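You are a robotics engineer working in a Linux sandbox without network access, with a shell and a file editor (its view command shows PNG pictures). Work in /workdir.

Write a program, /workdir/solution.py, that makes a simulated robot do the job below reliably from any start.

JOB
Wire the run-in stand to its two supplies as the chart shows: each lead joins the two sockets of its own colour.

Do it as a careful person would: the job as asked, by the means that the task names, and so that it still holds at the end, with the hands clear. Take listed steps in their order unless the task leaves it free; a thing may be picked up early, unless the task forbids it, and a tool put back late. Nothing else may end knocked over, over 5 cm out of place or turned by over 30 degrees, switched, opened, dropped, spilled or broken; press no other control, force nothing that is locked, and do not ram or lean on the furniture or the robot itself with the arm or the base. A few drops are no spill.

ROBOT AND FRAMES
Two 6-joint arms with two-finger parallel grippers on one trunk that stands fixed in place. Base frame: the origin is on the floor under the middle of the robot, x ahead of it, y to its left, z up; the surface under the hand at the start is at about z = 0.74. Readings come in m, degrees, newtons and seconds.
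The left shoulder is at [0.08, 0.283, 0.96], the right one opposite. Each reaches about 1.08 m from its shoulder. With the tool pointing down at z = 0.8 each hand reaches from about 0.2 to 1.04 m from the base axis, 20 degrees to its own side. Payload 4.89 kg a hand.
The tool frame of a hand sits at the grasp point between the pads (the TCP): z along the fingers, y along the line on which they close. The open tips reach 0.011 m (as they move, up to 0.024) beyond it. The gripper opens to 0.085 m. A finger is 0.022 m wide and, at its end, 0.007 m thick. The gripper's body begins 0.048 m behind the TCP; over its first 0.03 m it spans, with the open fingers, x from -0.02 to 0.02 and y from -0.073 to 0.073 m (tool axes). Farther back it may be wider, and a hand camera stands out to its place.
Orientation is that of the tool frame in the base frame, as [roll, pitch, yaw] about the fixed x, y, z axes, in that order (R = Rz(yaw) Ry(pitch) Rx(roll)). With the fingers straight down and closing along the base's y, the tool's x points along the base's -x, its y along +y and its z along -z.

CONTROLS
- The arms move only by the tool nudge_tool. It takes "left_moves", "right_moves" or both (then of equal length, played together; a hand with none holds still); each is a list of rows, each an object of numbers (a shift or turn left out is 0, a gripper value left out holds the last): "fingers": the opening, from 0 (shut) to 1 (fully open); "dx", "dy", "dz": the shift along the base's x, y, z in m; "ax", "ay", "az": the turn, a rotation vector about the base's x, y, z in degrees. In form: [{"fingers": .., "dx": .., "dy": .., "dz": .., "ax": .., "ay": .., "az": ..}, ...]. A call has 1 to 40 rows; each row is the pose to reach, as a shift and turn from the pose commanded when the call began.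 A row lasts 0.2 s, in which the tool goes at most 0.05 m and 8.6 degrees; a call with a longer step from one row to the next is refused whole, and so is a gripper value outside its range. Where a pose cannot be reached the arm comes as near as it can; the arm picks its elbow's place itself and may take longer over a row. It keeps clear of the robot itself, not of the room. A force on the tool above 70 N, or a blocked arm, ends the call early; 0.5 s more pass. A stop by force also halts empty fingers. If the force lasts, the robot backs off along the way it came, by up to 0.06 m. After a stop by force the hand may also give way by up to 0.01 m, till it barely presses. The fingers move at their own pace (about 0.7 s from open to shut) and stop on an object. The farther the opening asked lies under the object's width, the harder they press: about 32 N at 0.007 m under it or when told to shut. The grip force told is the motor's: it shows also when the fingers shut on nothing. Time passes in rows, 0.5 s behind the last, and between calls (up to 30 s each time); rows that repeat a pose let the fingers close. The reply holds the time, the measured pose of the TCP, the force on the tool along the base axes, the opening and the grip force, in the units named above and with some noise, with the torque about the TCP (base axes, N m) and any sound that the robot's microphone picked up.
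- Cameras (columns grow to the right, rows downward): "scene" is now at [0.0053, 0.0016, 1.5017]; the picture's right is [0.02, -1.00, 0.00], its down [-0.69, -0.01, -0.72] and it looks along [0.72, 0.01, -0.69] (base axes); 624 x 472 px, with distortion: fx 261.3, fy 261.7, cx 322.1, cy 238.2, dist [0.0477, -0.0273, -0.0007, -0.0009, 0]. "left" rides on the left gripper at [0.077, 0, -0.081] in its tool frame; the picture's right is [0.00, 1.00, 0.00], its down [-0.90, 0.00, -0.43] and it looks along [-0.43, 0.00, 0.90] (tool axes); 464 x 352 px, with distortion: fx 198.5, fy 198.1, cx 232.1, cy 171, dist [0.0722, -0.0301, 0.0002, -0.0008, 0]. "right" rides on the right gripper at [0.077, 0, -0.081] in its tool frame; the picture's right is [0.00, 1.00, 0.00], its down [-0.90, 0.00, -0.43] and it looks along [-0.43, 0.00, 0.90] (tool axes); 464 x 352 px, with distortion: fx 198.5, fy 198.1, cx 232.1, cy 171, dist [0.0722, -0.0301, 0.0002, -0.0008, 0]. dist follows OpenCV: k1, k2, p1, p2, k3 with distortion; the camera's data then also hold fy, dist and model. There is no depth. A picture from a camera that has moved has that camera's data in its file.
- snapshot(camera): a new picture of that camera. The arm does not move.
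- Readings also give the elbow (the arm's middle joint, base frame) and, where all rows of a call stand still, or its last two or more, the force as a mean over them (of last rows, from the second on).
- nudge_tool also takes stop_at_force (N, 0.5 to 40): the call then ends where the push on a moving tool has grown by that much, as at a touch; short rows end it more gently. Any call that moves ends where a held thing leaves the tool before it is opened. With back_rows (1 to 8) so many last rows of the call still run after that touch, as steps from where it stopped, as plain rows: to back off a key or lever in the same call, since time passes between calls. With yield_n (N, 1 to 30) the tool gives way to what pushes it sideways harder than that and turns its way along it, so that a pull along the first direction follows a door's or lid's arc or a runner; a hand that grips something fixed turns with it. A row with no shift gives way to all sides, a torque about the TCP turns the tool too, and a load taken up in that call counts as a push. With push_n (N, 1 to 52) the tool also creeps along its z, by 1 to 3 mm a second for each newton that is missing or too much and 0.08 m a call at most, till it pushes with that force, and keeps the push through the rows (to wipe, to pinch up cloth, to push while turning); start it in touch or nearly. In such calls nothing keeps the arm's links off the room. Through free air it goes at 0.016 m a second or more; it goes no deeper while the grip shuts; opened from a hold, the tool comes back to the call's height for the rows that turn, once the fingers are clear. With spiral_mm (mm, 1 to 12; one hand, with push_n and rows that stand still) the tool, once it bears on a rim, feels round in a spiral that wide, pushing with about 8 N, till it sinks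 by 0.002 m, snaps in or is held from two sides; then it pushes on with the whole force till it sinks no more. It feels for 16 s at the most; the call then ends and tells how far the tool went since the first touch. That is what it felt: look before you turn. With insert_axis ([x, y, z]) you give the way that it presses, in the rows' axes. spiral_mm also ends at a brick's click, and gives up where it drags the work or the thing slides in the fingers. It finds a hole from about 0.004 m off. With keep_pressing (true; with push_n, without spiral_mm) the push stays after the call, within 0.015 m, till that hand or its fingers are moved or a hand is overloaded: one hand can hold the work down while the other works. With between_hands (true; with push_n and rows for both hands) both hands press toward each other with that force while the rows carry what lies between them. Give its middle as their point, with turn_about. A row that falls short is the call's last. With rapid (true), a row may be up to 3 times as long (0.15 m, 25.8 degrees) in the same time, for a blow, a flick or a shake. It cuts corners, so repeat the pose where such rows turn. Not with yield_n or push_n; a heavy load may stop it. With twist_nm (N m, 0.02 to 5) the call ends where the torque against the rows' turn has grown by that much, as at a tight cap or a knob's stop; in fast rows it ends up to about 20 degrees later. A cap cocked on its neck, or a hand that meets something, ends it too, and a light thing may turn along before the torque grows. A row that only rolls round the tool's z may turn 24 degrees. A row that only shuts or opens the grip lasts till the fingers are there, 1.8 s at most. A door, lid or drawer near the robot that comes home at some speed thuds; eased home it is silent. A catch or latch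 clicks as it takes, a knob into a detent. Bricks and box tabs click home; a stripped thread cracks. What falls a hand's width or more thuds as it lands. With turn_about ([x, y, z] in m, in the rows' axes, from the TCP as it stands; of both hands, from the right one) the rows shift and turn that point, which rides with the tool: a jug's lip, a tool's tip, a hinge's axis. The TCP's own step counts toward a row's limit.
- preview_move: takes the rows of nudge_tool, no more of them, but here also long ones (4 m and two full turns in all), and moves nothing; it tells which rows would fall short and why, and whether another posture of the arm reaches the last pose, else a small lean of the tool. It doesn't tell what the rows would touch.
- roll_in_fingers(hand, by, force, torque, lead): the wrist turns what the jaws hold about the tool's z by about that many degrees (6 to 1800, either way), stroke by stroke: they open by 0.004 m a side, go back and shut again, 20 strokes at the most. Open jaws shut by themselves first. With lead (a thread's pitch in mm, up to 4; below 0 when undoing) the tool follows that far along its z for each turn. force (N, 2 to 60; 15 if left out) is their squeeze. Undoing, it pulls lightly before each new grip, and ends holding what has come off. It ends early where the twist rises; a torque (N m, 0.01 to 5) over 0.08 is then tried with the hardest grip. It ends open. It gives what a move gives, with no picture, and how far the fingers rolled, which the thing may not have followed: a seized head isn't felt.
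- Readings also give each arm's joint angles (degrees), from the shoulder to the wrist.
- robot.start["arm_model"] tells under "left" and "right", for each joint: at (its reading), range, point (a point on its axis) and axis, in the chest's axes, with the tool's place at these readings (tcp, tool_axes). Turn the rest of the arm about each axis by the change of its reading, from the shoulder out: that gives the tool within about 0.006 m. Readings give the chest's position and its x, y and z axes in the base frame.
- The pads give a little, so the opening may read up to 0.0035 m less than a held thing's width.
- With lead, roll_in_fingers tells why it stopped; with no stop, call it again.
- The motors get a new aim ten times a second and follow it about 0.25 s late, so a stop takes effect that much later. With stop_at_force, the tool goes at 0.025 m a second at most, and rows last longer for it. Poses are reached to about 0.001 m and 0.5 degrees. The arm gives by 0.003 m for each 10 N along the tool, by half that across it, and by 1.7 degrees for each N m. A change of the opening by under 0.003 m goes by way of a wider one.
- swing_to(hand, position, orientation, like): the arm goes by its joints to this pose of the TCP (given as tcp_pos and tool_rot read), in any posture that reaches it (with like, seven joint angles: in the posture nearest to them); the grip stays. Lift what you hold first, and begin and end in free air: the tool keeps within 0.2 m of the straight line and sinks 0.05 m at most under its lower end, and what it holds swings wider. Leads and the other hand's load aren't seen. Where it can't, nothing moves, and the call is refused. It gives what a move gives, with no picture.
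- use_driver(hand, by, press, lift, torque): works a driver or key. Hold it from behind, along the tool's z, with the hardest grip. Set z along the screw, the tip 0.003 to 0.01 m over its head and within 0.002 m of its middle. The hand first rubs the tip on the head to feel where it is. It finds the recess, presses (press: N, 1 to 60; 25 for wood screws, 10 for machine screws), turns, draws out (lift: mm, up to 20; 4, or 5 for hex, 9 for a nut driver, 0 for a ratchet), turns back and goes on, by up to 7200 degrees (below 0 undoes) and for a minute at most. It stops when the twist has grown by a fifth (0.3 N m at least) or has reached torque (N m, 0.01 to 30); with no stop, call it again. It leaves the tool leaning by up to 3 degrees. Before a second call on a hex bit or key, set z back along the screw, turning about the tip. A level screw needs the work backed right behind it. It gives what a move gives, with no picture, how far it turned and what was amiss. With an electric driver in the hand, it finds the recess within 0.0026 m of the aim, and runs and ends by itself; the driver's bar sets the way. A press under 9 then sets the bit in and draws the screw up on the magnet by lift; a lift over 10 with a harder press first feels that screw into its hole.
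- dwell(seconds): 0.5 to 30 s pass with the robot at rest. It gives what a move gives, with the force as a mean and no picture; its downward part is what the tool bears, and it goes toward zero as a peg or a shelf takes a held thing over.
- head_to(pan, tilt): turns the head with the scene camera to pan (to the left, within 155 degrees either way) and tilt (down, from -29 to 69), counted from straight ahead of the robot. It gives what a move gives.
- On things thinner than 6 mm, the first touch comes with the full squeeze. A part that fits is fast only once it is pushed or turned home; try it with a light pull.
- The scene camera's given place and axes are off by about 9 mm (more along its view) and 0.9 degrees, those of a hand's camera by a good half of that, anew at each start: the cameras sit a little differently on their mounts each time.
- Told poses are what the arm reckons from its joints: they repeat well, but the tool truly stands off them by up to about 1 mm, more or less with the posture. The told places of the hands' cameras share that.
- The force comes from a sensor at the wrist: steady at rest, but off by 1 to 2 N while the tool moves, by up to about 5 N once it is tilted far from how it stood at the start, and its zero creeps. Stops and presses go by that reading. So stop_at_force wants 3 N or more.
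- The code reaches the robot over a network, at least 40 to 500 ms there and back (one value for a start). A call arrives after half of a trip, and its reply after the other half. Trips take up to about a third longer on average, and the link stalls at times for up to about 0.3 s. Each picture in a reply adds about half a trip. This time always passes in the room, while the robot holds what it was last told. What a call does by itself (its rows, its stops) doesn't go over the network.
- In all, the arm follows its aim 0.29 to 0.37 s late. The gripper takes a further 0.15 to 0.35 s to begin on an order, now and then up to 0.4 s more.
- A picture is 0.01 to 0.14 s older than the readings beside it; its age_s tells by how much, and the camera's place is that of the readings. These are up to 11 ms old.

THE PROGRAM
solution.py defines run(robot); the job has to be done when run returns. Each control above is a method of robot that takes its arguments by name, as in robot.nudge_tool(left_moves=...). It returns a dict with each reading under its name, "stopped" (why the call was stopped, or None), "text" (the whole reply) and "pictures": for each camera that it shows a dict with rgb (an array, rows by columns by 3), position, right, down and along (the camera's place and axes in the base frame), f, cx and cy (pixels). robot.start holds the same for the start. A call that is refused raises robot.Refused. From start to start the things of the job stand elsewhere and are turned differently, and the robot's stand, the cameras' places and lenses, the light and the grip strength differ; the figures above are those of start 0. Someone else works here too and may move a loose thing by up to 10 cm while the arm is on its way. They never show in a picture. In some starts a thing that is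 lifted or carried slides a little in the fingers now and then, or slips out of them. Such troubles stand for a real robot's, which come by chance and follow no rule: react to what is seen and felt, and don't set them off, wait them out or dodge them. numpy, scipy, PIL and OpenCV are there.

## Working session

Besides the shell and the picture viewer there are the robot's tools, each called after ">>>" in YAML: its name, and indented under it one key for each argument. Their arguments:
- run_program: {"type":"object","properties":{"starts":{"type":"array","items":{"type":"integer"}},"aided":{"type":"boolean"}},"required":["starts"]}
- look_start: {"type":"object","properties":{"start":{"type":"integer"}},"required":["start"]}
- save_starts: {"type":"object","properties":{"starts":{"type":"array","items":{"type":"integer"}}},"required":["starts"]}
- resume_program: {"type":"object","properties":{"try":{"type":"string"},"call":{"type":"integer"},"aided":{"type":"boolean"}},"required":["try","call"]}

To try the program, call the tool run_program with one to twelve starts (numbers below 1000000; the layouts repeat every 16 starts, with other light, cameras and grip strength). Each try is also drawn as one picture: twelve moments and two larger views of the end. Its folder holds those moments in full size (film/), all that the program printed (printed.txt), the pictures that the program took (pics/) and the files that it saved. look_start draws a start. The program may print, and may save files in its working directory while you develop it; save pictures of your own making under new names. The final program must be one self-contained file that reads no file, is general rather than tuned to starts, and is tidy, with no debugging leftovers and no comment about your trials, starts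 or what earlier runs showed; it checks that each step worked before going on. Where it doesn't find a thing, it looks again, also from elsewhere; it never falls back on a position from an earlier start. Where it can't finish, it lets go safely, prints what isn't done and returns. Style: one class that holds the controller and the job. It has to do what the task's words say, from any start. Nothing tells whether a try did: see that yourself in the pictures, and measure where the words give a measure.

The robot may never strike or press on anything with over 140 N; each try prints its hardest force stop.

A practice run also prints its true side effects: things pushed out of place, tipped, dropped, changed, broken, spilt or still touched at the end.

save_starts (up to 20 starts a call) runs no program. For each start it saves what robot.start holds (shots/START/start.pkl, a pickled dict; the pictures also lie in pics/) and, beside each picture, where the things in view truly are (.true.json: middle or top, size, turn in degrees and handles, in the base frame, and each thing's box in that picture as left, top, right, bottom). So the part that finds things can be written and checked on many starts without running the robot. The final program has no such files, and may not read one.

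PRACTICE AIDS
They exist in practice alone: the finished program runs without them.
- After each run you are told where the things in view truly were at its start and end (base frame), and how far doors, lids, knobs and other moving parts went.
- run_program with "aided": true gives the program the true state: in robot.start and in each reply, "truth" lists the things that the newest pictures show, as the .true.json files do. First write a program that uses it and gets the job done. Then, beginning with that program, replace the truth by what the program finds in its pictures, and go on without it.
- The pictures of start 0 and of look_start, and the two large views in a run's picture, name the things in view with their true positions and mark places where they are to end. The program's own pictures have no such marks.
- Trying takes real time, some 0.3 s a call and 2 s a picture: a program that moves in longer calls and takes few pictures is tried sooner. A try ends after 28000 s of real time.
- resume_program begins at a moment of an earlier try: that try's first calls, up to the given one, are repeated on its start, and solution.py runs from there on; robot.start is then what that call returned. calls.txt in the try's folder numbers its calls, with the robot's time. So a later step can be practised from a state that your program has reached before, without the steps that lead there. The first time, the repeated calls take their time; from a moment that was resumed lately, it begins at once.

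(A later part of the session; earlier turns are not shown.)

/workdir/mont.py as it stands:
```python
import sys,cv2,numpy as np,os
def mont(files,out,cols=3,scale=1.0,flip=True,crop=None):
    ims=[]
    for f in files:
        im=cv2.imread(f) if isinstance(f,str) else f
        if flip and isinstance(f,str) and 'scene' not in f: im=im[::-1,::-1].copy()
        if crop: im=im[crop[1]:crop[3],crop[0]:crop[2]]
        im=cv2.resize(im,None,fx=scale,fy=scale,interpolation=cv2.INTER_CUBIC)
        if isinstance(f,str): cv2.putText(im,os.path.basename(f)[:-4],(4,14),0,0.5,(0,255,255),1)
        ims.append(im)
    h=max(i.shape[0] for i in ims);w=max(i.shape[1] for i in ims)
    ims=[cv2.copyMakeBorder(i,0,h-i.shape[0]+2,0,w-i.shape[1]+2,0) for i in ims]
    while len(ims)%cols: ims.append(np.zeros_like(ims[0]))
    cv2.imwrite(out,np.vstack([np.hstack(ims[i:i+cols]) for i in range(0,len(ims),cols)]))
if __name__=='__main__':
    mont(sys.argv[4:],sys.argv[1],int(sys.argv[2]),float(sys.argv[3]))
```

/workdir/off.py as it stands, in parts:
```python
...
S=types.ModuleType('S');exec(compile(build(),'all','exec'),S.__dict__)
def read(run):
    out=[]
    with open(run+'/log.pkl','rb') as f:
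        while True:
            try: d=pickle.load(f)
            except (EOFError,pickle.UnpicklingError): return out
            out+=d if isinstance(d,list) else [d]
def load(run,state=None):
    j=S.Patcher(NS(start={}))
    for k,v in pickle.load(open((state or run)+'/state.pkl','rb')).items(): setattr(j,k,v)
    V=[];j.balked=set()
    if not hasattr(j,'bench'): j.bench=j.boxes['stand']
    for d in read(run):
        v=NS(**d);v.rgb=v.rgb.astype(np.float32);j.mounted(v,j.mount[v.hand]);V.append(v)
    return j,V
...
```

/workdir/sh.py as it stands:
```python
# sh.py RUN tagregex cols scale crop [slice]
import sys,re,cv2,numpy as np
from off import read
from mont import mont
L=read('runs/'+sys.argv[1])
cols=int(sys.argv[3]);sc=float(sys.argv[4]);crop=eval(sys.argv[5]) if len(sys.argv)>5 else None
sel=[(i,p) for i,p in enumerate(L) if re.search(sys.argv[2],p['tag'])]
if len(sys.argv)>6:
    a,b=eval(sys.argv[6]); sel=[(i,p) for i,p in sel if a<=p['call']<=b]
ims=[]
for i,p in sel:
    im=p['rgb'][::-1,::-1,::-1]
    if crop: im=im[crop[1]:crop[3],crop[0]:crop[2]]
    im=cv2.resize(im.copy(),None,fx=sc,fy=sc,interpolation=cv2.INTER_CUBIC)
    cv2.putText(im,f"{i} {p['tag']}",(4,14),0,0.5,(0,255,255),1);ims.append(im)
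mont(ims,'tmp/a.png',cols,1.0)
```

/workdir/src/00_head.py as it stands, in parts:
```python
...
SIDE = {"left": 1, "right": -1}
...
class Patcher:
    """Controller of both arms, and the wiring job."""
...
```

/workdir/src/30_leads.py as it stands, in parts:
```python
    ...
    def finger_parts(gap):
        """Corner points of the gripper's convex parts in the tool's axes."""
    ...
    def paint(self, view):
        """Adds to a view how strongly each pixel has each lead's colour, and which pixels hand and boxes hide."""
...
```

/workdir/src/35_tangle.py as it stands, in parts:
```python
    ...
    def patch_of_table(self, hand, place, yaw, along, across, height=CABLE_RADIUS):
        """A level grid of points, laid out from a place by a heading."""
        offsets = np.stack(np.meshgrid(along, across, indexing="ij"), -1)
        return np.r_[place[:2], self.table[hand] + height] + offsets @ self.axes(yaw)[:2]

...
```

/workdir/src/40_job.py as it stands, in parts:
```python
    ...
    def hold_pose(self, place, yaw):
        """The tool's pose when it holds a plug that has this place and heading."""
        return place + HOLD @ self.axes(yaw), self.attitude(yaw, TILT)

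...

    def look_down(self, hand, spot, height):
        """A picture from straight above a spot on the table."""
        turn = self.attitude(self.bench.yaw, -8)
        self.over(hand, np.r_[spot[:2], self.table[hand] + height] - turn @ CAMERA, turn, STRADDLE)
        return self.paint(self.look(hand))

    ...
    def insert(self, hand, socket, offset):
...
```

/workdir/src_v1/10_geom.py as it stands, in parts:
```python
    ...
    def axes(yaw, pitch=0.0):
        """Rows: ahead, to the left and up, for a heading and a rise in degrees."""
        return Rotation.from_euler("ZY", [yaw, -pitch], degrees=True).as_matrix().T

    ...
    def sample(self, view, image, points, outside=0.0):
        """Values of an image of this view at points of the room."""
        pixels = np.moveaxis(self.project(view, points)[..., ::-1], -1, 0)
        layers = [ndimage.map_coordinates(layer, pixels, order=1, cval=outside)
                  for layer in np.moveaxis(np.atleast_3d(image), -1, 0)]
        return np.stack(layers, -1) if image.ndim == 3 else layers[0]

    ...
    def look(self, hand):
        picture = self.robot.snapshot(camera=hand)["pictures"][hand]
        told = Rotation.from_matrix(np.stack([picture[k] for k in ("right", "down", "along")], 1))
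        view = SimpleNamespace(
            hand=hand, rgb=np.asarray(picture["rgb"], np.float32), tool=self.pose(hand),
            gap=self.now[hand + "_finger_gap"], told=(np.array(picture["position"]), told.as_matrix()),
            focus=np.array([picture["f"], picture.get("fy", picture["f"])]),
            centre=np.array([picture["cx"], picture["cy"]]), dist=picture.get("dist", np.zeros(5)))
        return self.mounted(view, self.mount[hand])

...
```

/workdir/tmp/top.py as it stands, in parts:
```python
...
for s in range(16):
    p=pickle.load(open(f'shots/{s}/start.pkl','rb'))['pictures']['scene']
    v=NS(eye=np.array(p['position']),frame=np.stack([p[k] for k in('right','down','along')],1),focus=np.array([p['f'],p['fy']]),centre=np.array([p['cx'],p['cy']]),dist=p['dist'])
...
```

>>> run_program:
  starts: [7,3,10,2]

```text
start 7: the program ran to its end; ended at 534 s after 306 calls; force stops 0; side effects: none; picture: runs/011_start7/film.png
truly, at the start (base frame, m): green lead middle [0.649, 0.39, 0.742]; green plug middle [0.773, 0.403, 0.746], turned -95.0 degrees; green plug middle [0.769, 0.355, 0.746], turned -95.0 degrees; red lead middle [0.607, 0.263, 0.743]; red plug middle [0.732, 0.28, 0.746], turned -92.0 degrees; red plug middle [0.725, 0.239, 0.746], turned -96.0 degrees; yellow lead middle [0.628, 0.22, 0.743]; yellow plug middle [0.747, 0.18, 0.746], turned -115.0 degrees; yellow plug middle [0.72, 0.14, 0.746], turned -125.0 degrees; blue lead middle [0.604, -0.004, 0.742]; blue plug middle [0.71, 0.062, 0.746], turned -69.0 degrees; blue plug middle [0.724, 0.017, 0.746], turned -72.0 degrees; purple lead middle [0.581, -0.05, 0.744]; purple plug middle [0.7, -0.022, 0.746], turned -82.0 degrees; purple plug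 middle [0.707, -0.071, 0.746], turned -91.0 degrees; white lead middle [0.586, -0.113, 0.742]
truly, at the end (base frame, m): green lead middle [0.754, 0.168, 0.765]; green plug middle [0.842, 0.05, 0.782], turned -90.0 degrees; green plug middle [0.842, 0.285, 0.782], turned -90.0 degrees; red lead middle [0.607, 0.263, 0.743]; red plug middle [0.732, 0.28, 0.746], turned -92.0 degrees; red plug middle [0.725, 0.239, 0.746], turned -96.0 degrees; yellow lead middle [0.628, 0.22, 0.743]; yellow plug middle [0.747, 0.18, 0.746], turned -115.0 degrees; yellow plug middle [0.72, 0.14, 0.746], turned -125.0 degrees; blue lead middle [0.603, -0.004, 0.742]; blue plug middle [0.71, 0.062, 0.746], turned -69.0 degrees; blue plug middle [0.724, 0.017, 0.746], turned -72.0 degrees; purple lead middle [0.726, -0.127, 0.762]; purple plug middle [0.811, -0.203, 0.782], turned -100.0 degrees; purple plug middle [0.841, -0.075, 0.782], turned -92.0 degrees; white lead middle [0.727, -0.073, 0.772]
real 1242 cpu 23 sim 533.8 wired 8

start 3: the program ran to its end; ended at 554 s after 301 calls; force stops 0; side effects: none; picture: runs/011_start3/film.png
truly, at the start (base frame, m): green lead middle [0.655, 0.24, 0.742]; green plug middle [0.773, 0.278, 0.746], turned -83.0 degrees; green plug middle [0.779, 0.23, 0.746], turned -83.0 degrees; red lead middle [0.644, 0.111, 0.742]; red plug middle [0.752, 0.174, 0.746], turned -71.0 degrees; red plug middle [0.767, 0.128, 0.746], turned -71.0 degrees; yellow lead middle [0.61, -0.011, 0.743]; yellow plug middle [0.707, 0.067, 0.746], turned -62.0 degrees; yellow plug middle [0.728, 0.024, 0.746], turned -64.0 degrees; blue lead middle [0.689, 0.034, 0.746]; blue plug middle [0.812, 0.052, 0.746], turned -96.0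 degrees; blue plug middle [0.807, 0.004, 0.746], turned -95.0 degrees; purple lead middle [0.678, -0.07, 0.742]; purple plug middle [0.795, -0.1, 0.746], turned -116.0 degrees; purple plug middle [0.78, -0.146, 0.746], turned -116.0 degrees; white lead middle [0.571, -0.204, 0.743]
truly, at the end (base frame, m): green lead middle [0.754, 0.062, 0.763]; green plug middle [0.842, -0.05, 0.782], turned -90.0 degrees; green plug middle [0.842, 0.179, 0.782], turned -80.0 degrees; red lead middle [0.733, 0.159, 0.775]; red plug middle [0.842, 0.076, 0.782], turned -81.0 degrees; red plug middle [0.835, 0.219, 0.782], turned 96.0 degrees; yellow lead middle [0.56, 0.38, 0.749]; yellow plug middle [0.679, 0.412, 0.746], turned -110.0 degrees; yellow plug middle [0.666, 0.348, 0.746], turned -72.0 degrees; blue lead middle [0.688, 0.019, 0.744]; blue plug middle [0.811, 0.052, 0.746], turned -93.0 degrees; blue plug middle [0.804, 0.001, 0.746], turned -86.0 degrees; purple lead middle [0.677, -0.072, 0.742]; purple plug middle [0.795, -0.1, 0.746], turned -116.0 degrees; purple plug middle [0.78, -0.146, 0.746], turned -116.0 degrees; white lead middle [0.726, -0.178, 0.759]
real 1199 cpu 28 sim 553.4 wired 8

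start 10: the program ran to its end; ended at 608 s after 301 calls; force stops 0; side effects: none; picture: runs/011_start10/film.png
truly, at the start (base frame, m): green lead middle [0.619, 0.352, 0.743]; green plug middle [0.738, 0.389, 0.746], turned -85.0 degrees; green plug middle [0.742, 0.341, 0.746], turned -86.0 degrees; red lead middle [0.617, 0.281, 0.744]; red plug middle [0.741, 0.268, 0.746], turned -104.0 degrees; red plug middle [0.726, 0.222, 0.746], turned -109.0 degrees; yellow lead middle [0.63, 0.119, 0.742]; yellow plug middle [0.747, 0.161, 0.746], turned -81.0 degrees; yellow plug middle [0.754, 0.113, 0.746], turned -81.0 degrees; blue lead middle [0.547, 0.005, 0.744]; blue plug middle [0.652, 0.071, 0.746], turned -69.0 degrees; blue plug middle [0.669, 0.027, 0.746], turned -70.0 degrees; purple lead middle [0.619, 0.011, 0.746]; purple plug middle [0.738, -0.018, 0.746], turned -116.0 degrees; purple plug middle [0.717, -0.062, 0.746], turned -116.0 degrees; white lead middle [0.566, -0.092, 0.744]
truly, at the end (base frame, m): green lead middle [0.687, 0.188, 0.774]; green plug middle [0.792, 0.05, 0.782], turned -91.0 degrees; green plug middle [0.776, 0.291, 0.782], turned -93.0 degrees; red lead middle [0.504, 0.49, 0.761]; red plug middle [0.616, 0.456, 0.746], turned -98.0 degrees; red plug middle [0.538, 0.517, 0.746], turned -17.0 degrees; yellow lead middle [0.685, 0.238, 0.762]; yellow plug middle [0.78, 0.371, 0.782], turned -93.0 degrees; yellow plug middle [0.792, 0.134, 0.782], turned -90.0 degrees; blue lead middle [0.545, 0.008, 0.744]; blue plug middle [0.652, 0.071, 0.746], turned -72.0 degrees; blue plug middle [0.663, 0.037, 0.746], turned -73.0 degrees; purple lead middle [0.701, -0.153, 0.765]; purple plug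 middle [0.788, -0.235, 0.782], turned -85.0 degrees; purple plug middle [0.792, -0.076, 0.782], turned -90.0 degrees; white lead middle [0.567, -0.092, 0.743]
real 1252 cpu 26 sim 607.6 wired 8

start 2: the program ran to its end; ended at 606 s after 298 calls; force stops 0; side effects: none; picture: runs/011_start2/film.png
truly, at the start (base frame, m): green lead middle [0.522, 0.162, 0.742]; green plug middle [0.641, 0.198, 0.746], turned -89.0 degrees; green plug middle [0.645, 0.15, 0.746], turned -85.0 degrees; red lead middle [0.615, 0.201, 0.743]; red plug middle [0.743, 0.203, 0.746], turned -101.0 degrees; red plug middle [0.726, 0.157, 0.746], turned -90.0 degrees; yellow lead middle [0.622, 0.03, 0.742]; yellow plug middle [0.727, 0.097, 0.746], turned -68.0 degrees; yellow plug middle [0.743, 0.052, 0.746], turned -70.0 degrees; blue lead middle [0.612, -0.042, 0.755]; blue plug middle [0.732, -0.015, 0.746], turned -86.0 degrees; blue plug middle [0.733, -0.063, 0.746], turned -94.0 degrees; purple lead middle [0.601, -0.129, 0.742]; purple plug middle [0.724, -0.114, 0.746], turned -94.0 degrees; purple plug middle [0.721, -0.162, 0.746], turned -94.0 degrees; white lead middle [0.524, -0.251, 0.742]
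truly, at the end (base frame, m): green lead middle [0.522, 0.162, 0.742]; green plug middle [0.641, 0.198, 0.746], turned -88.0 degrees; green plug middle [0.645, 0.15, 0.746], turned -85.0 degrees; red lead middle [0.678, 0.153, 0.762]; red plug middle [0.795, 0.228, 0.782], turned -86.0 degrees; red plug middle [0.792, 0.076, 0.782], turned -90.0 degrees; yellow lead middle [0.622, 0.03, 0.742]; yellow plug middle [0.727, 0.097, 0.746], turned -68.0 degrees; yellow plug middle [0.743, 0.052, 0.746], turned -70.0 degrees; blue lead middle [0.694, 0.075, 0.766]; blue plug middle [0.792, -0.008, 0.782], turned -89.0 degrees; blue plug middle [0.801, 0.148, 0.782], turned -86.0 degrees; purple lead middle [0.683, -0.239, 0.772]; purple plug middle [0.782, -0.328, 0.782], turned -99.0 degrees; purple plug middle [0.792, -0.176, 0.782], turned -90.0 degrees; white lead middle [0.688, -0.191, 0.774]
real 1202 cpu 25 sim 605.6 wired 10
```

```bash
cd /workdir; python3 ev.py 011_start7 011_start3 011_start10 011_start2 | cut -c1-330; python3 sh.py 011_start7 "lay_aside|grip_cable" 6 0.56 None
```

```text
== 011_start7
  ora2 pur2 whi2 pick:ora24 off[0.9,-0.9] plug_in:True#53
  pick:ora-2 off[0.7,-1.0] plug_in:True#69
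  pur2<ora(under a cable) whi2(by a wired cable) free_lane:0.3859#77 grip_cable:True#84 lay_aside:True#101
  pur2<ora(under a cable) whi2 pick:whi-20 off[3.0,-0.6] {#122 insert heard: snap} plug_in:True#124
  pick:whi-38 off[2.5,-0.6] {#138 insert heard: snap} plug_in:True#140
  pur2(under a cable under a cable) free_lane:0.3859#148 grip_cable:True#155 lay_aside:True#172
  pur2 pick:pur-24 off[1.2,-0.4] plug_in:True#195
  pick:pur-12 off[1.3,-0.9] {#209 insert F} {#210 insert F} {#213 insert F} {#214 insert the right tool went since the first touch: [0.0041, -0.0011, 0.0052]} {#215 insert F} {#216 insert F} {#219 insert F} {#220 insert the right tool went since the first touch: [0.0016, 0.0018, 0.0023]} {#221 insert F} {#222 insert F} INSERTFAI
  pur1 pick:pur-32 off[0.8,-0.8] {#250 insert F} {#251 insert F} {#254 insert F} {#255 insert the right tool went since the first touch: [0.0059, 0.0018, 0.0003] he} plug_in:True#257
  blu2 gre2 red2<yel yel2<red pick:gre-5 off[1.4,0.1] plug_in:True#281
  pick:gre-4 off[1.6,0.3] plug_in:True#297
 
== 011_start3
  ora2<whi pur2<yel whi2 pick:whi-10 off[2.9,-0.4] {#51 insert heard: snap} plug_in:True#53
  pick:whi-13 off[3.2,0.3] {#66 insert heard: snap} plug_in:True#68
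  ora2<whi(by a wired cable) pur2<whi,yel free_lane:0.3883#76 grip_cable:True#83 lay_aside:True#100
  ora2 pur2<whi,yel pick:ora-10 off[1.1,-0.3] {#121 insert heard: snap} plug_in:True#123
  pick:ora-61 off[0.0,-0.1] plug_in:True#139
  pur2<ora,whi,yel(by a wired cable by a wired cable) blu2 gre2 red2 yel2<blu pick:gre6 off[0.5,-0.8] plug_in:True#171
  pick:gre6 off[0.4,-0.3] plug_in:True#187
  blu2<yel,gre red2<gre(by a wired cable) yel2<blu,gre(by a wired cable by a wired cable) free_lane:0.4256#195 grip_cable:True#202 lay_aside:True#220
  blu2<yel,gre red2 yel2<blu,gre(by a wired cable by a wired cable) pick:red-13 off[0.6,-0.5] plug_in:True#243
  pick:red73 off[1.3,-0.6] plug_in:True#259
  blu2<yel,gre yel2<blu,gre(by a wired cable by a wired cable) free_lane:0.4256#267 grip_cable:True#274 lay_aside:True#292
 
== 011_start10
  ora2 pur2 whi2<blu pick:ora1 off[-0.1,1.4] {#53 insert heard: snap} plug_in:True#55
  pick:ora1 off[1.5,1.3] {#68 insert heard: snap} plug_in:True#70
  pur2<ora(by a wired cable) whi2<ora,blu(by a wired cable) free_lane:0.3975#78 grip_cable:True#85 lay_aside:True#103
  pur2 whi2<ora,blu(by a wired cable) pick:pur-7 off[0.9,1.3] {#124 insert heard: snap} plug_in:True#126
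  pick:pur-75 off[2.2,1.8] {#140 insert heard: snap} plug_in:True#142
  whi2<ora,pur,blu(by a wired cable under a cable) blu2<whi gre2 red2<gre yel2 pick:gre4 off[0.9,0.3] {#172 insert heard: snap} plug_in:True#174
  pick:gre4 off[1.2,0.5] {#188 insert heard: snap} plug_in:True#190
  blu2<whi red2<gre yel2 pick:yel9 off[1.5,0.2] {#211 insert heard: snap} plug_in:True#213
  pick:yel11 off[1.3,0.5] {#226 insert heard: snap} plug_in:True#228
  blu2<whi red2<yel,gre free_lane:0.4329#236 grip_cable:True#243 lay_aside:True#260
  blu2<whi red2 free_lane:0.4329#268 grip_cable:True#275 lay_aside:True#292
 
== 011_start2
  ora2 pur2 whi2 pick:ora32 off[0.6,0.9] plug_in:True#53
  pick:ora-11 off[0.3,0.6] plug_in:True#69
  pur2<ora(by a wired cable by a wired cable) whi2<ora(points away) free_lane:0.3943#77 grip_cable:True#84 lay_aside:True#101
  pur2<ora(by a wired cable by a wired cable) whi2 pick:whi-34 off[4.5,1.6] {#122 insert heard: snap} plug_in:True#124
  pick:whi-45 off[4.5,0.9] {#138 insert heard: snap} plug_in:True#140
  pur2<whi,ora(by a wired cable under a cable) free_lane:0.3943#148 grip_cable:True#155 lay_aside:True#173
  pur2 pick:pur-35 off[0.9,1.2] plug_in:True#196
  pick:pur-27 off[2.2,0.7] plug_in:True#212
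  blu2 gre2<red red2 yel2 pick:red-10 off[1.0,0.7] plug_in:True#236
  pick:red0 off[1.6,0.5] plug_in:True#251
  blu2 gre2<red(by a wired cable by a wired cable) yel2<red(by a wired cable) pick:blu11 off[1.2,0.8] plug_in:True#274
  {#275 over left hand out of reach, approached as far as the arm can: row 5 (row 5} pick:blu2 off[-0.1,0.4] plug_in:True#289
 
```

View /workdir/tmp/a.png

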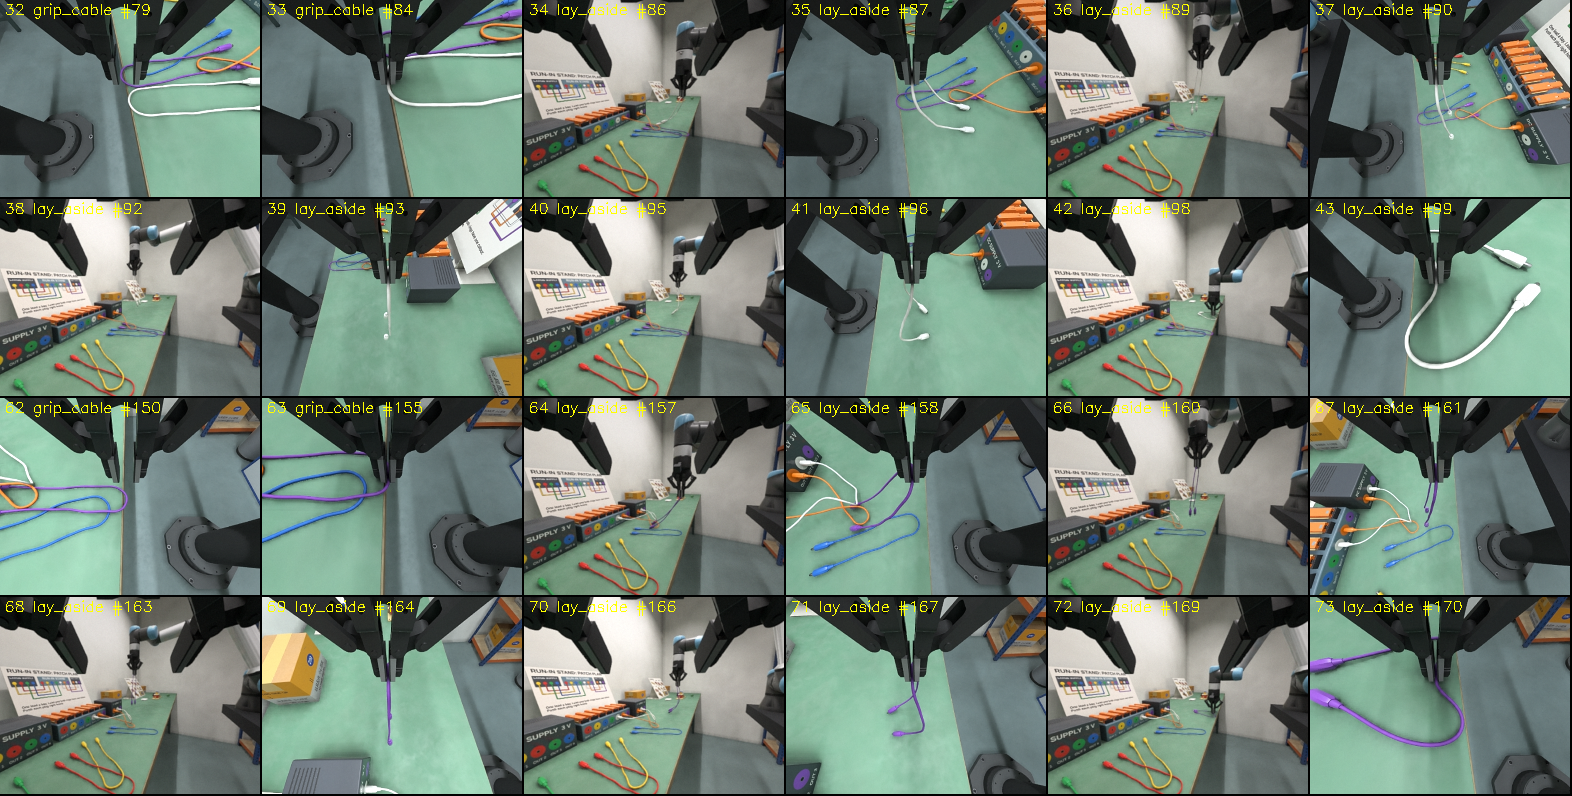

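```bash
cd /workdir && cat > tmp/v.py <<'E'
# ortho views: v.py "[(run,[calls])]" cols ; nearest look_down at or after each call
import sys;sys.path.insert(0,'/workdir');sys.path.insert(0,'/workdir/tmp')
from off import *
from mont import mont
ims=[];cell=float(sys.argv[3]) if len(sys.argv)>3 else 0.0016
for run,calls in eval(sys.argv[1]):
    j,V=load('runs/'+run)
    for c in calls:
        n=1
        if isinstance(c,tuple): c,n=c
        P=[v for v in V if v.tag.startswith('look_down') and v.call>=c][:n]
        if not P: continue
        h=P[0].hand;sg=S.SIDE[h]
        ys=np.arange(0.62,-0.1,-cell) if sg>0 else np.arange(0.1,-0.62,-cell)
        pts=j.patch_of_table(h,j.bench.place,j.bench.yaw,np.arange(0.06,-0.45,-cell),ys)
        im=np.zeros(pts.shape,np.uint8);near=np.full(pts.shape[:2],9.)
        for v in P:
            j.paint(v);d=np.linalg.norm(pts-v.eye,axis=-1)+j.sample(v,v.fingers.astype(np.float32),pts,5.0)
            m=(d<near)&(d<3);near[m]=d[m];im[m]=j.sample(v,v.rgb,pts[m]).astype(np.uint8)[...,::-1]
        cv2.putText(im,f'{run[4:]} #{P[0].call}',(4,14),0,0.5,(0,255,255),1);ims.append(im)
mont(ims,'tmp/a.png',int(sys.argv[2]),1.0)
E
python3 tmp/v.py "[('011_start7',[(102,4),125,(173,4),196]),('011_start3',[(101,4),124,(221,4),244,(293,4)]),('011_start10',[(104,4),127,(261,4),(293,4)]),('011_start2',[(102,4),125,(174,4),197,(213,4)])]" 4 0.0018
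```

```text
(no output)
```

View /workdir/tmp/a.png

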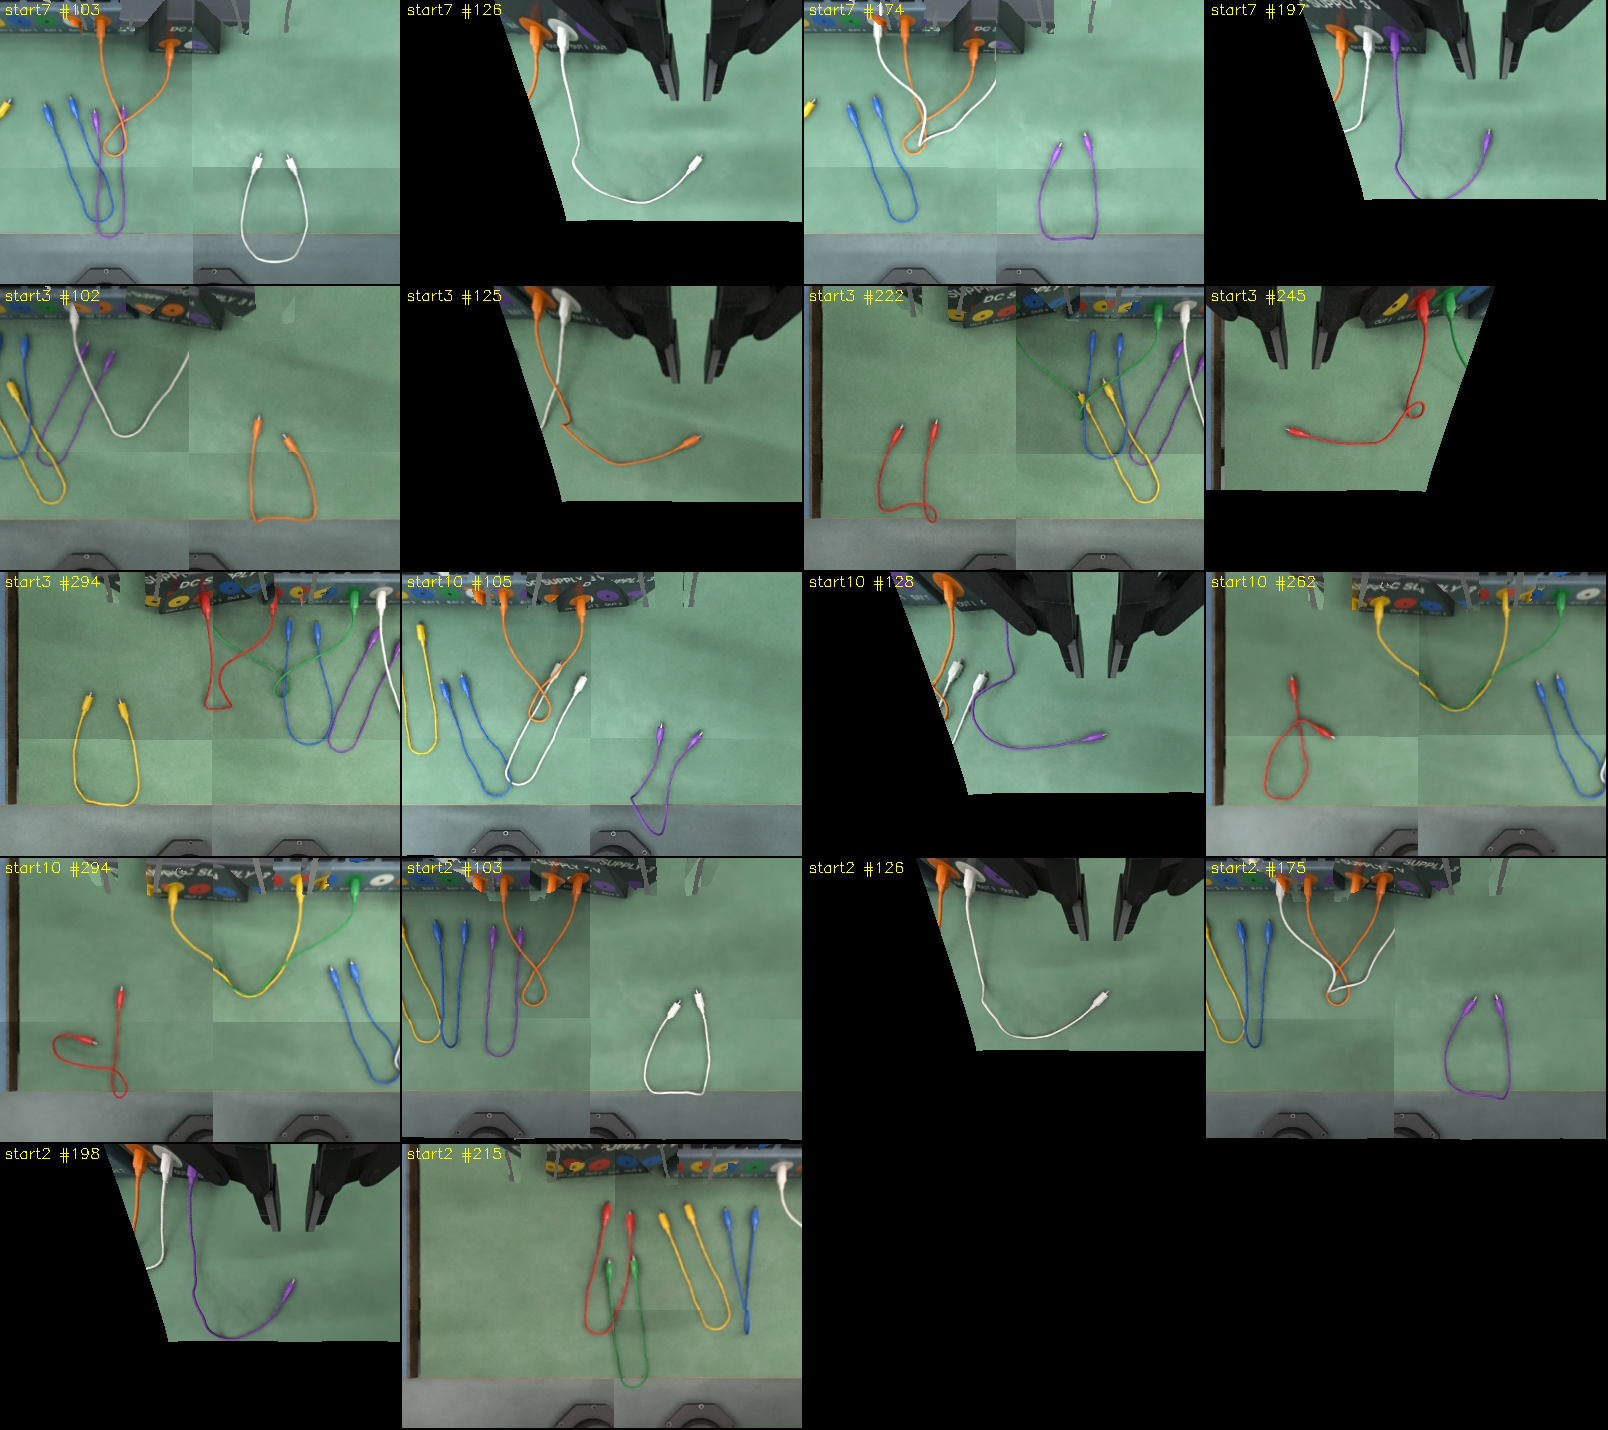

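```bash
cd /workdir && cat > tmp/c.py <<'E'
import sys;sys.path.insert(0,'/workdir')
from off import *
import os
for run in sorted(os.listdir('runs')):
    if run<'009': continue
    st=pickle.load(open(f'runs/{run}/state.pkl','rb'));j=S.Patcher(NS(start={}))
    for k,v in st.items(): setattr(j,k,v)
    s0=j.boxes['stand'];A=j.axes(s0.yaw)
    out=[]
    for n,b in j.boxes.items():
        if n!='stand': out.append(f"{n} {((b.place-s0.place)@A.T)[:2].round(3)} {b.yaw-s0.yaw:.1f}")
    for s in j.sockets:
        p,R=j.hold_pose(s.place,s.yaw)
        parts=[(q[:,None]*a+q[None]*(1-a)).reshape(-1,3) for q in j.finger_parts(0.012) for a in (0.5,0.25,0.12)]
        pts=p+np.concatenate(parts)@R.T
        for n,b in j.boxes.items():
            if n==s.box: continue
            a,l,_=((pts-b.place)@j.axes(b.yaw).T).T
            d=np.max([-a,np.abs(l)-b.half,pts[:,2]-j.table[s.hand]-S.BOX_HEIGHT],0).min()
            if d<0.008: out.append(f'{s.colour}@{s.box}:{d*1000:.0f}')
    print(run,s0.place[:2].round(3),round(s0.yaw,1),*out)
E
python3 tmp/c.py; grep -E "#(20[6-9]|21[0-6]|25[0-6]) " runs/011_start7/trace.txt | cut -c1-170;  python3 sh.py 011_start7 "insert" 3 1.0 None "(200,260)"
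```

```text
009_start13 [0.856 0.048] -0.1 left [-0.001  0.255] -0.1 right [ 0.    -0.235] 0.1
009_start2 [ 0.806 -0.051] -0.1 left [0.003 0.26 ] 3.6 right [-0.004 -0.24 ] -8.7 blue@left:3 orange@right:4
  #206 pic 86 held_offset
  #207 insert r 332.1 [0.8144, -0.0766, 0.8054] [-180.0, 10.2, 180.0] F [0.1 0.2 0.2] gap 0.012
  #208 pic 87 insert
  #209 insert r 334.4 [0.8213, -0.0726, 0.8049] [-179.6, 10.4, 179.1] F [ 0.5 -0.3  0. ] gap 0.012 stopped in row 8 (right hand): the force on the tool changed by as much
  #210 insert r 336.3 [0.8239, -0.0708, 0.8054] [-179.3, 10.3, 179.0] F [-5.3  1.1 -0.6] gap 0.012 stopped in row 7 (right hand): the force on the tool changed by as much
  #211 insert r 337.7 [0.8152, -0.0785, 0.8053] [179.5, 9.9, -179.3] F [ 0.4 -0.4 -0.2] gap 0.012
  #212 pic 88 insert
  #213 insert r 339.2 [0.8201, -0.0782, 0.8057] [179.5, 9.9, -179.4] F [-0.6 -0.5  0.2] gap 0.012 stopped in row 5 (right hand): the force on the tool changed by as much 
  #214 insert r 356.6 [0.8243, -0.079, 0.8107] [-177.7, 9.7, -179.1] F [-7.8  1.  -0. ] gap 0.012 the right tool went since the first touch: [0.0041, -0.0011, 0.0052]
  #215 insert r 358.3 [0.8244, -0.0793, 0.8105] [-178.2, 9.8, -179.1] F [-1.9  0.4  0.4] gap 0.012 stopped in row 6 (right hand): the force on the tool changed by as much
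  #216 insert r 360.0 [0.8244, -0.0794, 0.8106] [-179.5, 9.9, -179.8] F [-2.7  0.1 -0.3] gap 0.012 stopped in row 6 (right hand): the force on the tool changed by as much
  #250 insert r 434.6 [0.8305, -0.0755, 0.8054] [-179.5, 10.1, 179.5] F [ 0.6  0.9 -0.9] gap 0.012 stopped in row 12 (right hand): the force on the tool changed by as muc
  #251 insert r 436.5 [0.832, -0.0756, 0.8056] [-179.5, 9.8, 179.4] F [-1.1 -0.4  1.6] gap 0.012 stopped in row 7 (right hand): the force on the tool changed by as much a
  #252 insert r 438.0 [0.8148, -0.0762, 0.8042] [179.9, 9.7, -179.7] F [-0.1 -0.6 -0.3] gap 0.012
  #253 pic 99 insert
  #254 insert r 440.3 [0.8265, -0.0764, 0.805] [179.9, 9.6, -179.7] F [-3.8 -0.4  0.4] gap 0.012 stopped in row 8 (right hand): the force on the tool changed by as much a
  #255 insert r 444.3 [0.8333, -0.0745, 0.8053] [-179.3, 9.0, 177.0] F [-9.3 -0.7  0.6] gap 0.012 the right tool went since the first touch: [0.0059, 0.0018, 0.0003] hear
  #256 let_go r 446.1 [0.833, -0.0742, 0.8053] [-179.2, 9.1, 176.9] F [-1.8  0.8  0.1] gap 0.0207Traceback (most recent call last):
  File "/workdir/tmp/c.py", line 6, in <module>
    st=pickle.load(open(f'runs/{run}/state.pkl','rb'));j=S.Patcher(NS(start={}))
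                   ~~~~^^^^^^^^^^^^^^^^^^^^^^^^^^^^^^
FileNotFoundError: [Errno 2] No such file or directory: 'runs/009_start25/state.pkl'
```

View /workdir/tmp/a.png

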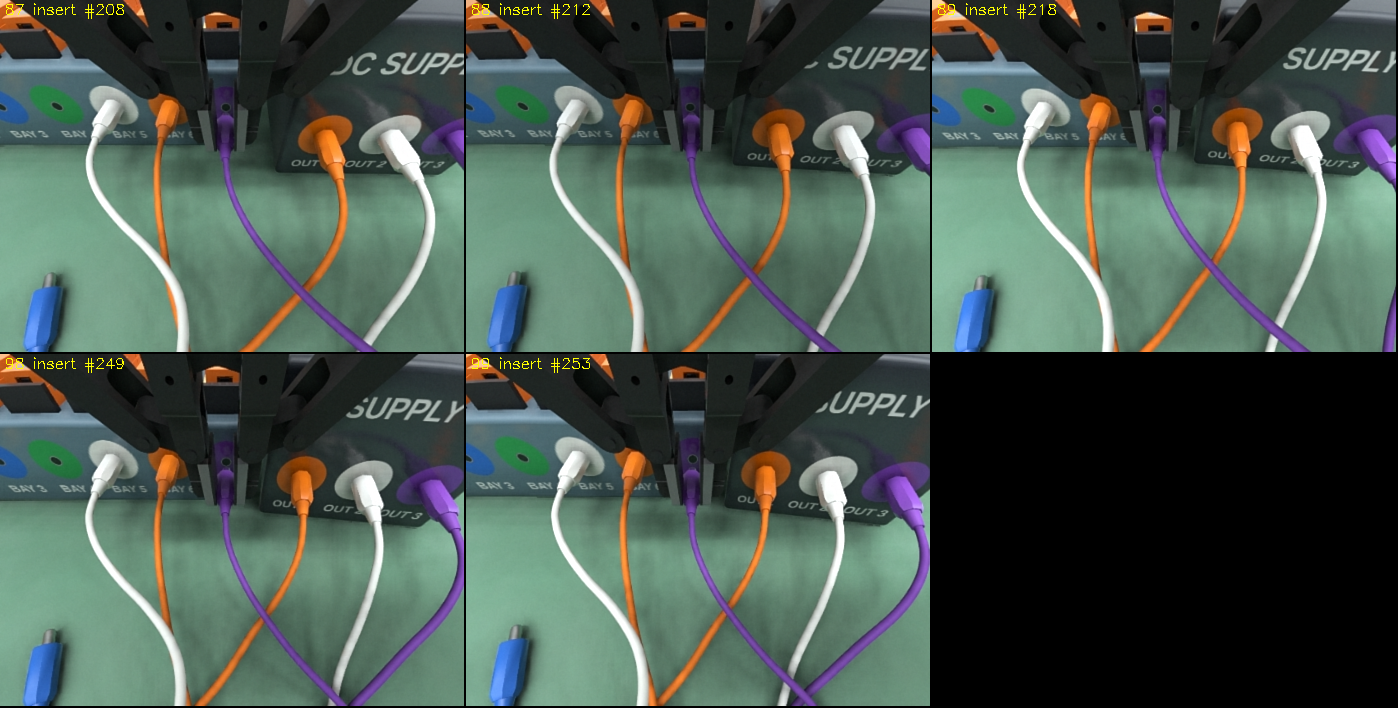

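```bash
cd /workdir && sed -i "s/if run<'009': continue/if run<'008' or not os.path.exists(f'runs\/{run}\/state.pkl'): continue/" tmp/c.py && python3 tmp/c.py | sort -t_ -k2 | awk '{k=$1; sub(/.*_/,"",k); if(!(k in s)){s[k]=1;print}}'; python3 - <<'E'
import json,glob
d=json.load(open(sorted(glob.glob('/workdir/shots/7/pics/*scene*.true.json'))[0]))
print(json.dumps(d)[:1500])
E
```

```text
011_start10 [0.805 0.052] -0.0 left [-0.016  0.259] -3.1 right [-0.007 -0.244] 4.9 red@stand:4 purple@stand:6
009_start13 [0.856 0.048] -0.1 left [-0.001  0.255] -0.1 right [ 0.    -0.235] 0.1
010_start15 [0.803 0.002] -0.1 left [0.009 0.251] 4.7 right [-0.    -0.239] -5.2 blue@left:-2 orange@right:5
010_start2 [ 0.806 -0.051] -0.1 left [0.003 0.26 ] 3.5 right [-0.004 -0.24 ] -8.6 blue@left:3 orange@right:4
008_start25 [0.905 0.099] 0.0 left [-0.009  0.258] 5.8 right [-0.035 -0.228] -6.0 purple@stand:-3
011_start3 [ 0.854 -0.05 ] -0.0 left [-0.002  0.251] 9.9 right [-0.011 -0.234] -9.3 blue@left:-2 orange@right:7
010_start7 [0.854 0.048] -0.1 left [0.    0.256] 0.1 right [-0.036 -0.232] -1.5 purple@stand:-5
008_start8 [0.754 0.001] -0.1 left [0.007 0.264] -3.8 right [-0.004 -0.232] -9.5 orange@right:1
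{"time_s": 0.0, "things": [{"name": "green lead", "centre": [0.649, 0.39, 0.742], "corners": [[0.752, 0.405, 0.746], [0.566, 0.417, 0.742], [0.563, 0.384, 0.742], [0.748, 0.357, 0.746]], "top_z": 0.746, "box": [200, 218, 235, 264]}, {"name": "green plug", "centre": [0.773, 0.403, 0.746], "size": [0.012, 0.012, 0.046], "yaw": -95.0, "tilt": 90, "foot_top_z": [0.74, 0.752], "box": [220, 210, 226, 219]}, {"name": "green plug", "centre": [0.769, 0.355, 0.746], "size": [0.012, 0.012, 0.046], "yaw": -95.0, "tilt": 90, "foot_top_z": [0.74, 0.752], "box": [233, 212, 239, 220]}, {"name": "red lead", "centre": [0.607, 0.263, 0.743], "corners": [[0.705, 0.241, 0.746], [0.711, 0.281, 0.746], [0.523, 0.28, 0.742], [0.52, 0.247, 0.742]], "top_z": 0.746, "box": [239, 228, 264, 277]}, {"name": "red plug", "centre": [0.732, 0.28, 0.746], "size": [0.012, 0.012, 0.046], "yaw": -92.0, "tilt": 90, "foot_top_z": [0.74, 0.752], "box": [252, 219, 258, 229]}, {"name": "red plug", "centre": [0.725, 0.239, 0.746], "size": [0.012, 0.012, 0.046], "yaw": -96.0, "tilt": 90, "foot_top_z": [0.74, 0.752], "box": [264, 221, 269, 231]}, {"name": "yellow lead", "centre": [0.628, 0.22, 0.743], "corners": [[0.728, 0.189, 0.746], [0.565, 0.279, 0.742], [0.547, 0.248, 0.745], [0.703, 0.152, 0.746]], "top_z": 0.746, "box": [243, 226, 290, 268]}, {"name": "yellow plug", "centre": [0.747, 0.18, 0.746], "size": [0.012, 0.012, 0.046], "yaw": -115.0, "tilt": 90, "foot_top_z": [0.74, 0.752], "box": [280, 218, 288, 227]}, {
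```

```bash
cd /workdir && grep -E "#27[3-7] " runs/011_start2/trace.txt | cut -c1-260; grep -B1 -A1 "out of reach" runs/010_start2/trace.txt | cut -c1-260; python3 - <<'E'
import re,cv2,numpy as np
from off import read
from mont import mont
ims=[]
for run,a,b in (('011_start10',236,260),('011_start3',195,220),('011_start10',78,103)):
    for p in read('runs/'+run):
        if a<=p['call']<=b and re.search('lay_aside|grip',p['tag']) and p['cam']==('left' if a>100 else 'right'):
            im=p['rgb'][::-1,::-1,::-1][40:].copy();cv2.putText(im,p['tag'],(4,14),0,0.5,(0,255,255),1);ims.append(im[:,90:400])
mont(ims,'tmp/a.png',7,0.72)
E
```

```text
  #273 let_go l 552.6 [0.7843, -0.0086, 0.8059] [179.4, 8.9, -180.0] F [-0.5  1.2 -0.2] gap 0.0207
  #274 let_go l 554.5 [0.7805, -0.0089, 0.8351] [179.4, 8.9, -180.0] F [-0.6  0.5 -1.2] gap 0.0207
  #275 over l 556.7 [0.7966, -0.0603, 0.8881] [179.9, -6.7, 179.9] F [ 1.5  0.  -1.2] gap 0.0207 left hand out of reach, approached as far as the arm can: row 5 (row 5: the arm is stretched; short by 0.004 m
  #276 pic 111 look_down
  #277 over l 560.2 [0.7269, -0.059, 0.8355] [-179.8, 9.9, -177.8] F [ 0.3  0.4 -0.3] gap 0.0207
plug_in [left] -> True
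  #124 over l 246.5 [0.7971, -0.0603, 0.8896] [179.7, -6.7, 179.8] F [ 0.7  0.1 -0.3] gap 0.0207 left hand out of reach, approached as far as the arm can: row 5 (row 5: the arm is stretched; short by 0.004 m
  #125 pic 47 look_down
```

View /workdir/tmp/a.png

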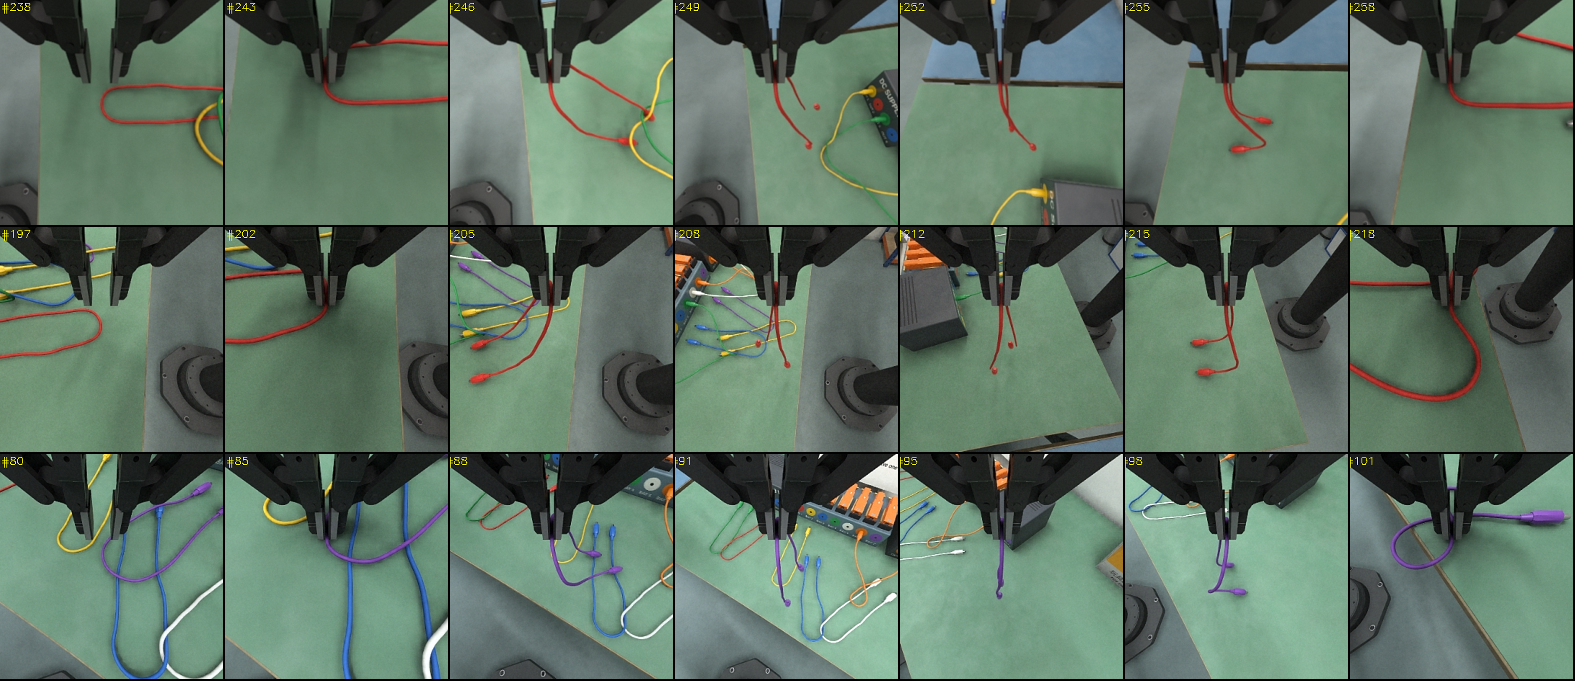

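```bash
cd /workdir && python3 - <<'E'
import json,glob,pickle,numpy as np
np.set_printoptions(precision=3,suppress=True,linewidth=200)
d=json.load(open(sorted(glob.glob('/workdir/shots/7/pics/*scene*.true.json'))[0]))
print([t['name'] for t in d['things']])
for s in range(36):
    d=json.load(open(sorted(glob.glob(f'/workdir/shots/{s}/pics/*scene*.true.json'))[0]))
    print(s,*[f"{t['name'][:14]}{t['centre'][:2]}{t.get('yaw','')}" for t in d['things'] if 'stand' in t['name'] or 'suppl' in t['name']])
st=pickle.load(open('shots/7/start.pkl','rb'))
print(json.dumps(st['arm_model']['left']))
E
```

```text
['green lead', 'green plug', 'green plug', 'red lead', 'red plug', 'red plug', 'yellow lead', 'yellow plug', 'yellow plug', 'blue lead', 'blue plug', 'blue plug', 'purple lead', 'purple plug', 'purple plug', 'white lead']
0
1
2
3
4
5
6
7
8
9
10
11
12
13
14
15
16
17
18
19
20
21
22
23
24
25
26
27
28
29
30
31
32
33
34
35
{"at": [-2.34, -4.03, 0.0, 108.14, 104.1, 90.01, -2.37], "range": [[-170.0, 170.0], [-95.0, 112.0], [0.0, 0.0], [2.0, 164.0], [-66.0, 273.0], [-170.0, 170.0], [-175.0, 175.0]], "point": [[0.06, 0.42, 0.0], [0.0656, 0.2821, 0.0], [0.0656, 0.2821, 0.0], [0.0305, 0.4118, 0.424], [0.4103, 0.4273, 0.3283], [0.4155, 0.3004, 0.3283], [0.5154, 0.3045, 0.2283]], "axis": [[0.0, 0.0, -1.0], [-0.0408, 0.9992, 0.0], [0.0, 0.0, 0.0], [-0.0408, 0.9992, 0.0], [0.0408, -0.9992, 0.0], [0.9992, 0.0408, -0.0003], [0.0003, -0.0001, 1.0]], "slides": [false, false, false, false, false, false, false], "tcp": [0.5153, 0.3045, 0.0863], "tool_axes": [[-1.0, 0.0005, 0.0003], [0.0005, 1.0, 0.0001], [-0.0003, 0.0001, -1.0]]}
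```

```bash
cd /workdir && cat > tmp/w.py <<'E'
import sys;sys.path.insert(0,'/workdir')
from off import *
from mont import mont
j=S.Patcher(NS(start={}));ims=[]
for s in range(16):
    st=pickle.load(open(f'shots/{s}/start.pkl','rb'));p=st['pictures']['scene']
    v=NS(eye=np.array(p['position']),frame=np.stack([p[k] for k in ('right','down','along')],1),focus=np.array([p['f'],p['fy']]),centre=np.array([p['cx'],p['cy']]),dist=p['dist'])
    pts=j.patch_of_table('left',np.zeros(3),0,np.arange(1.2,0.3,-0.004),np.arange(0.75,-0.85,-0.004),0.0)
    im=j.sample(v,np.asarray(p['rgb'],np.float32),pts).astype(np.uint8)[...,::-1].copy()
    for x in (0.75,0.85,0.95): cv2.line(im,(0,int((1.2-x)/0.004)),(30,int((1.2-x)/0.004)),(0,0,255),1)
    cv2.line(im,(187,215),(187,225),(0,0,255),1)
    cv2.putText(im,str(s),(4,14),0,0.5,(0,0,255),2);ims.append(im)
mont(ims,'tmp/a.png',4,1.0)
E
python3 tmp/w.py
```

```text
(no output)
```

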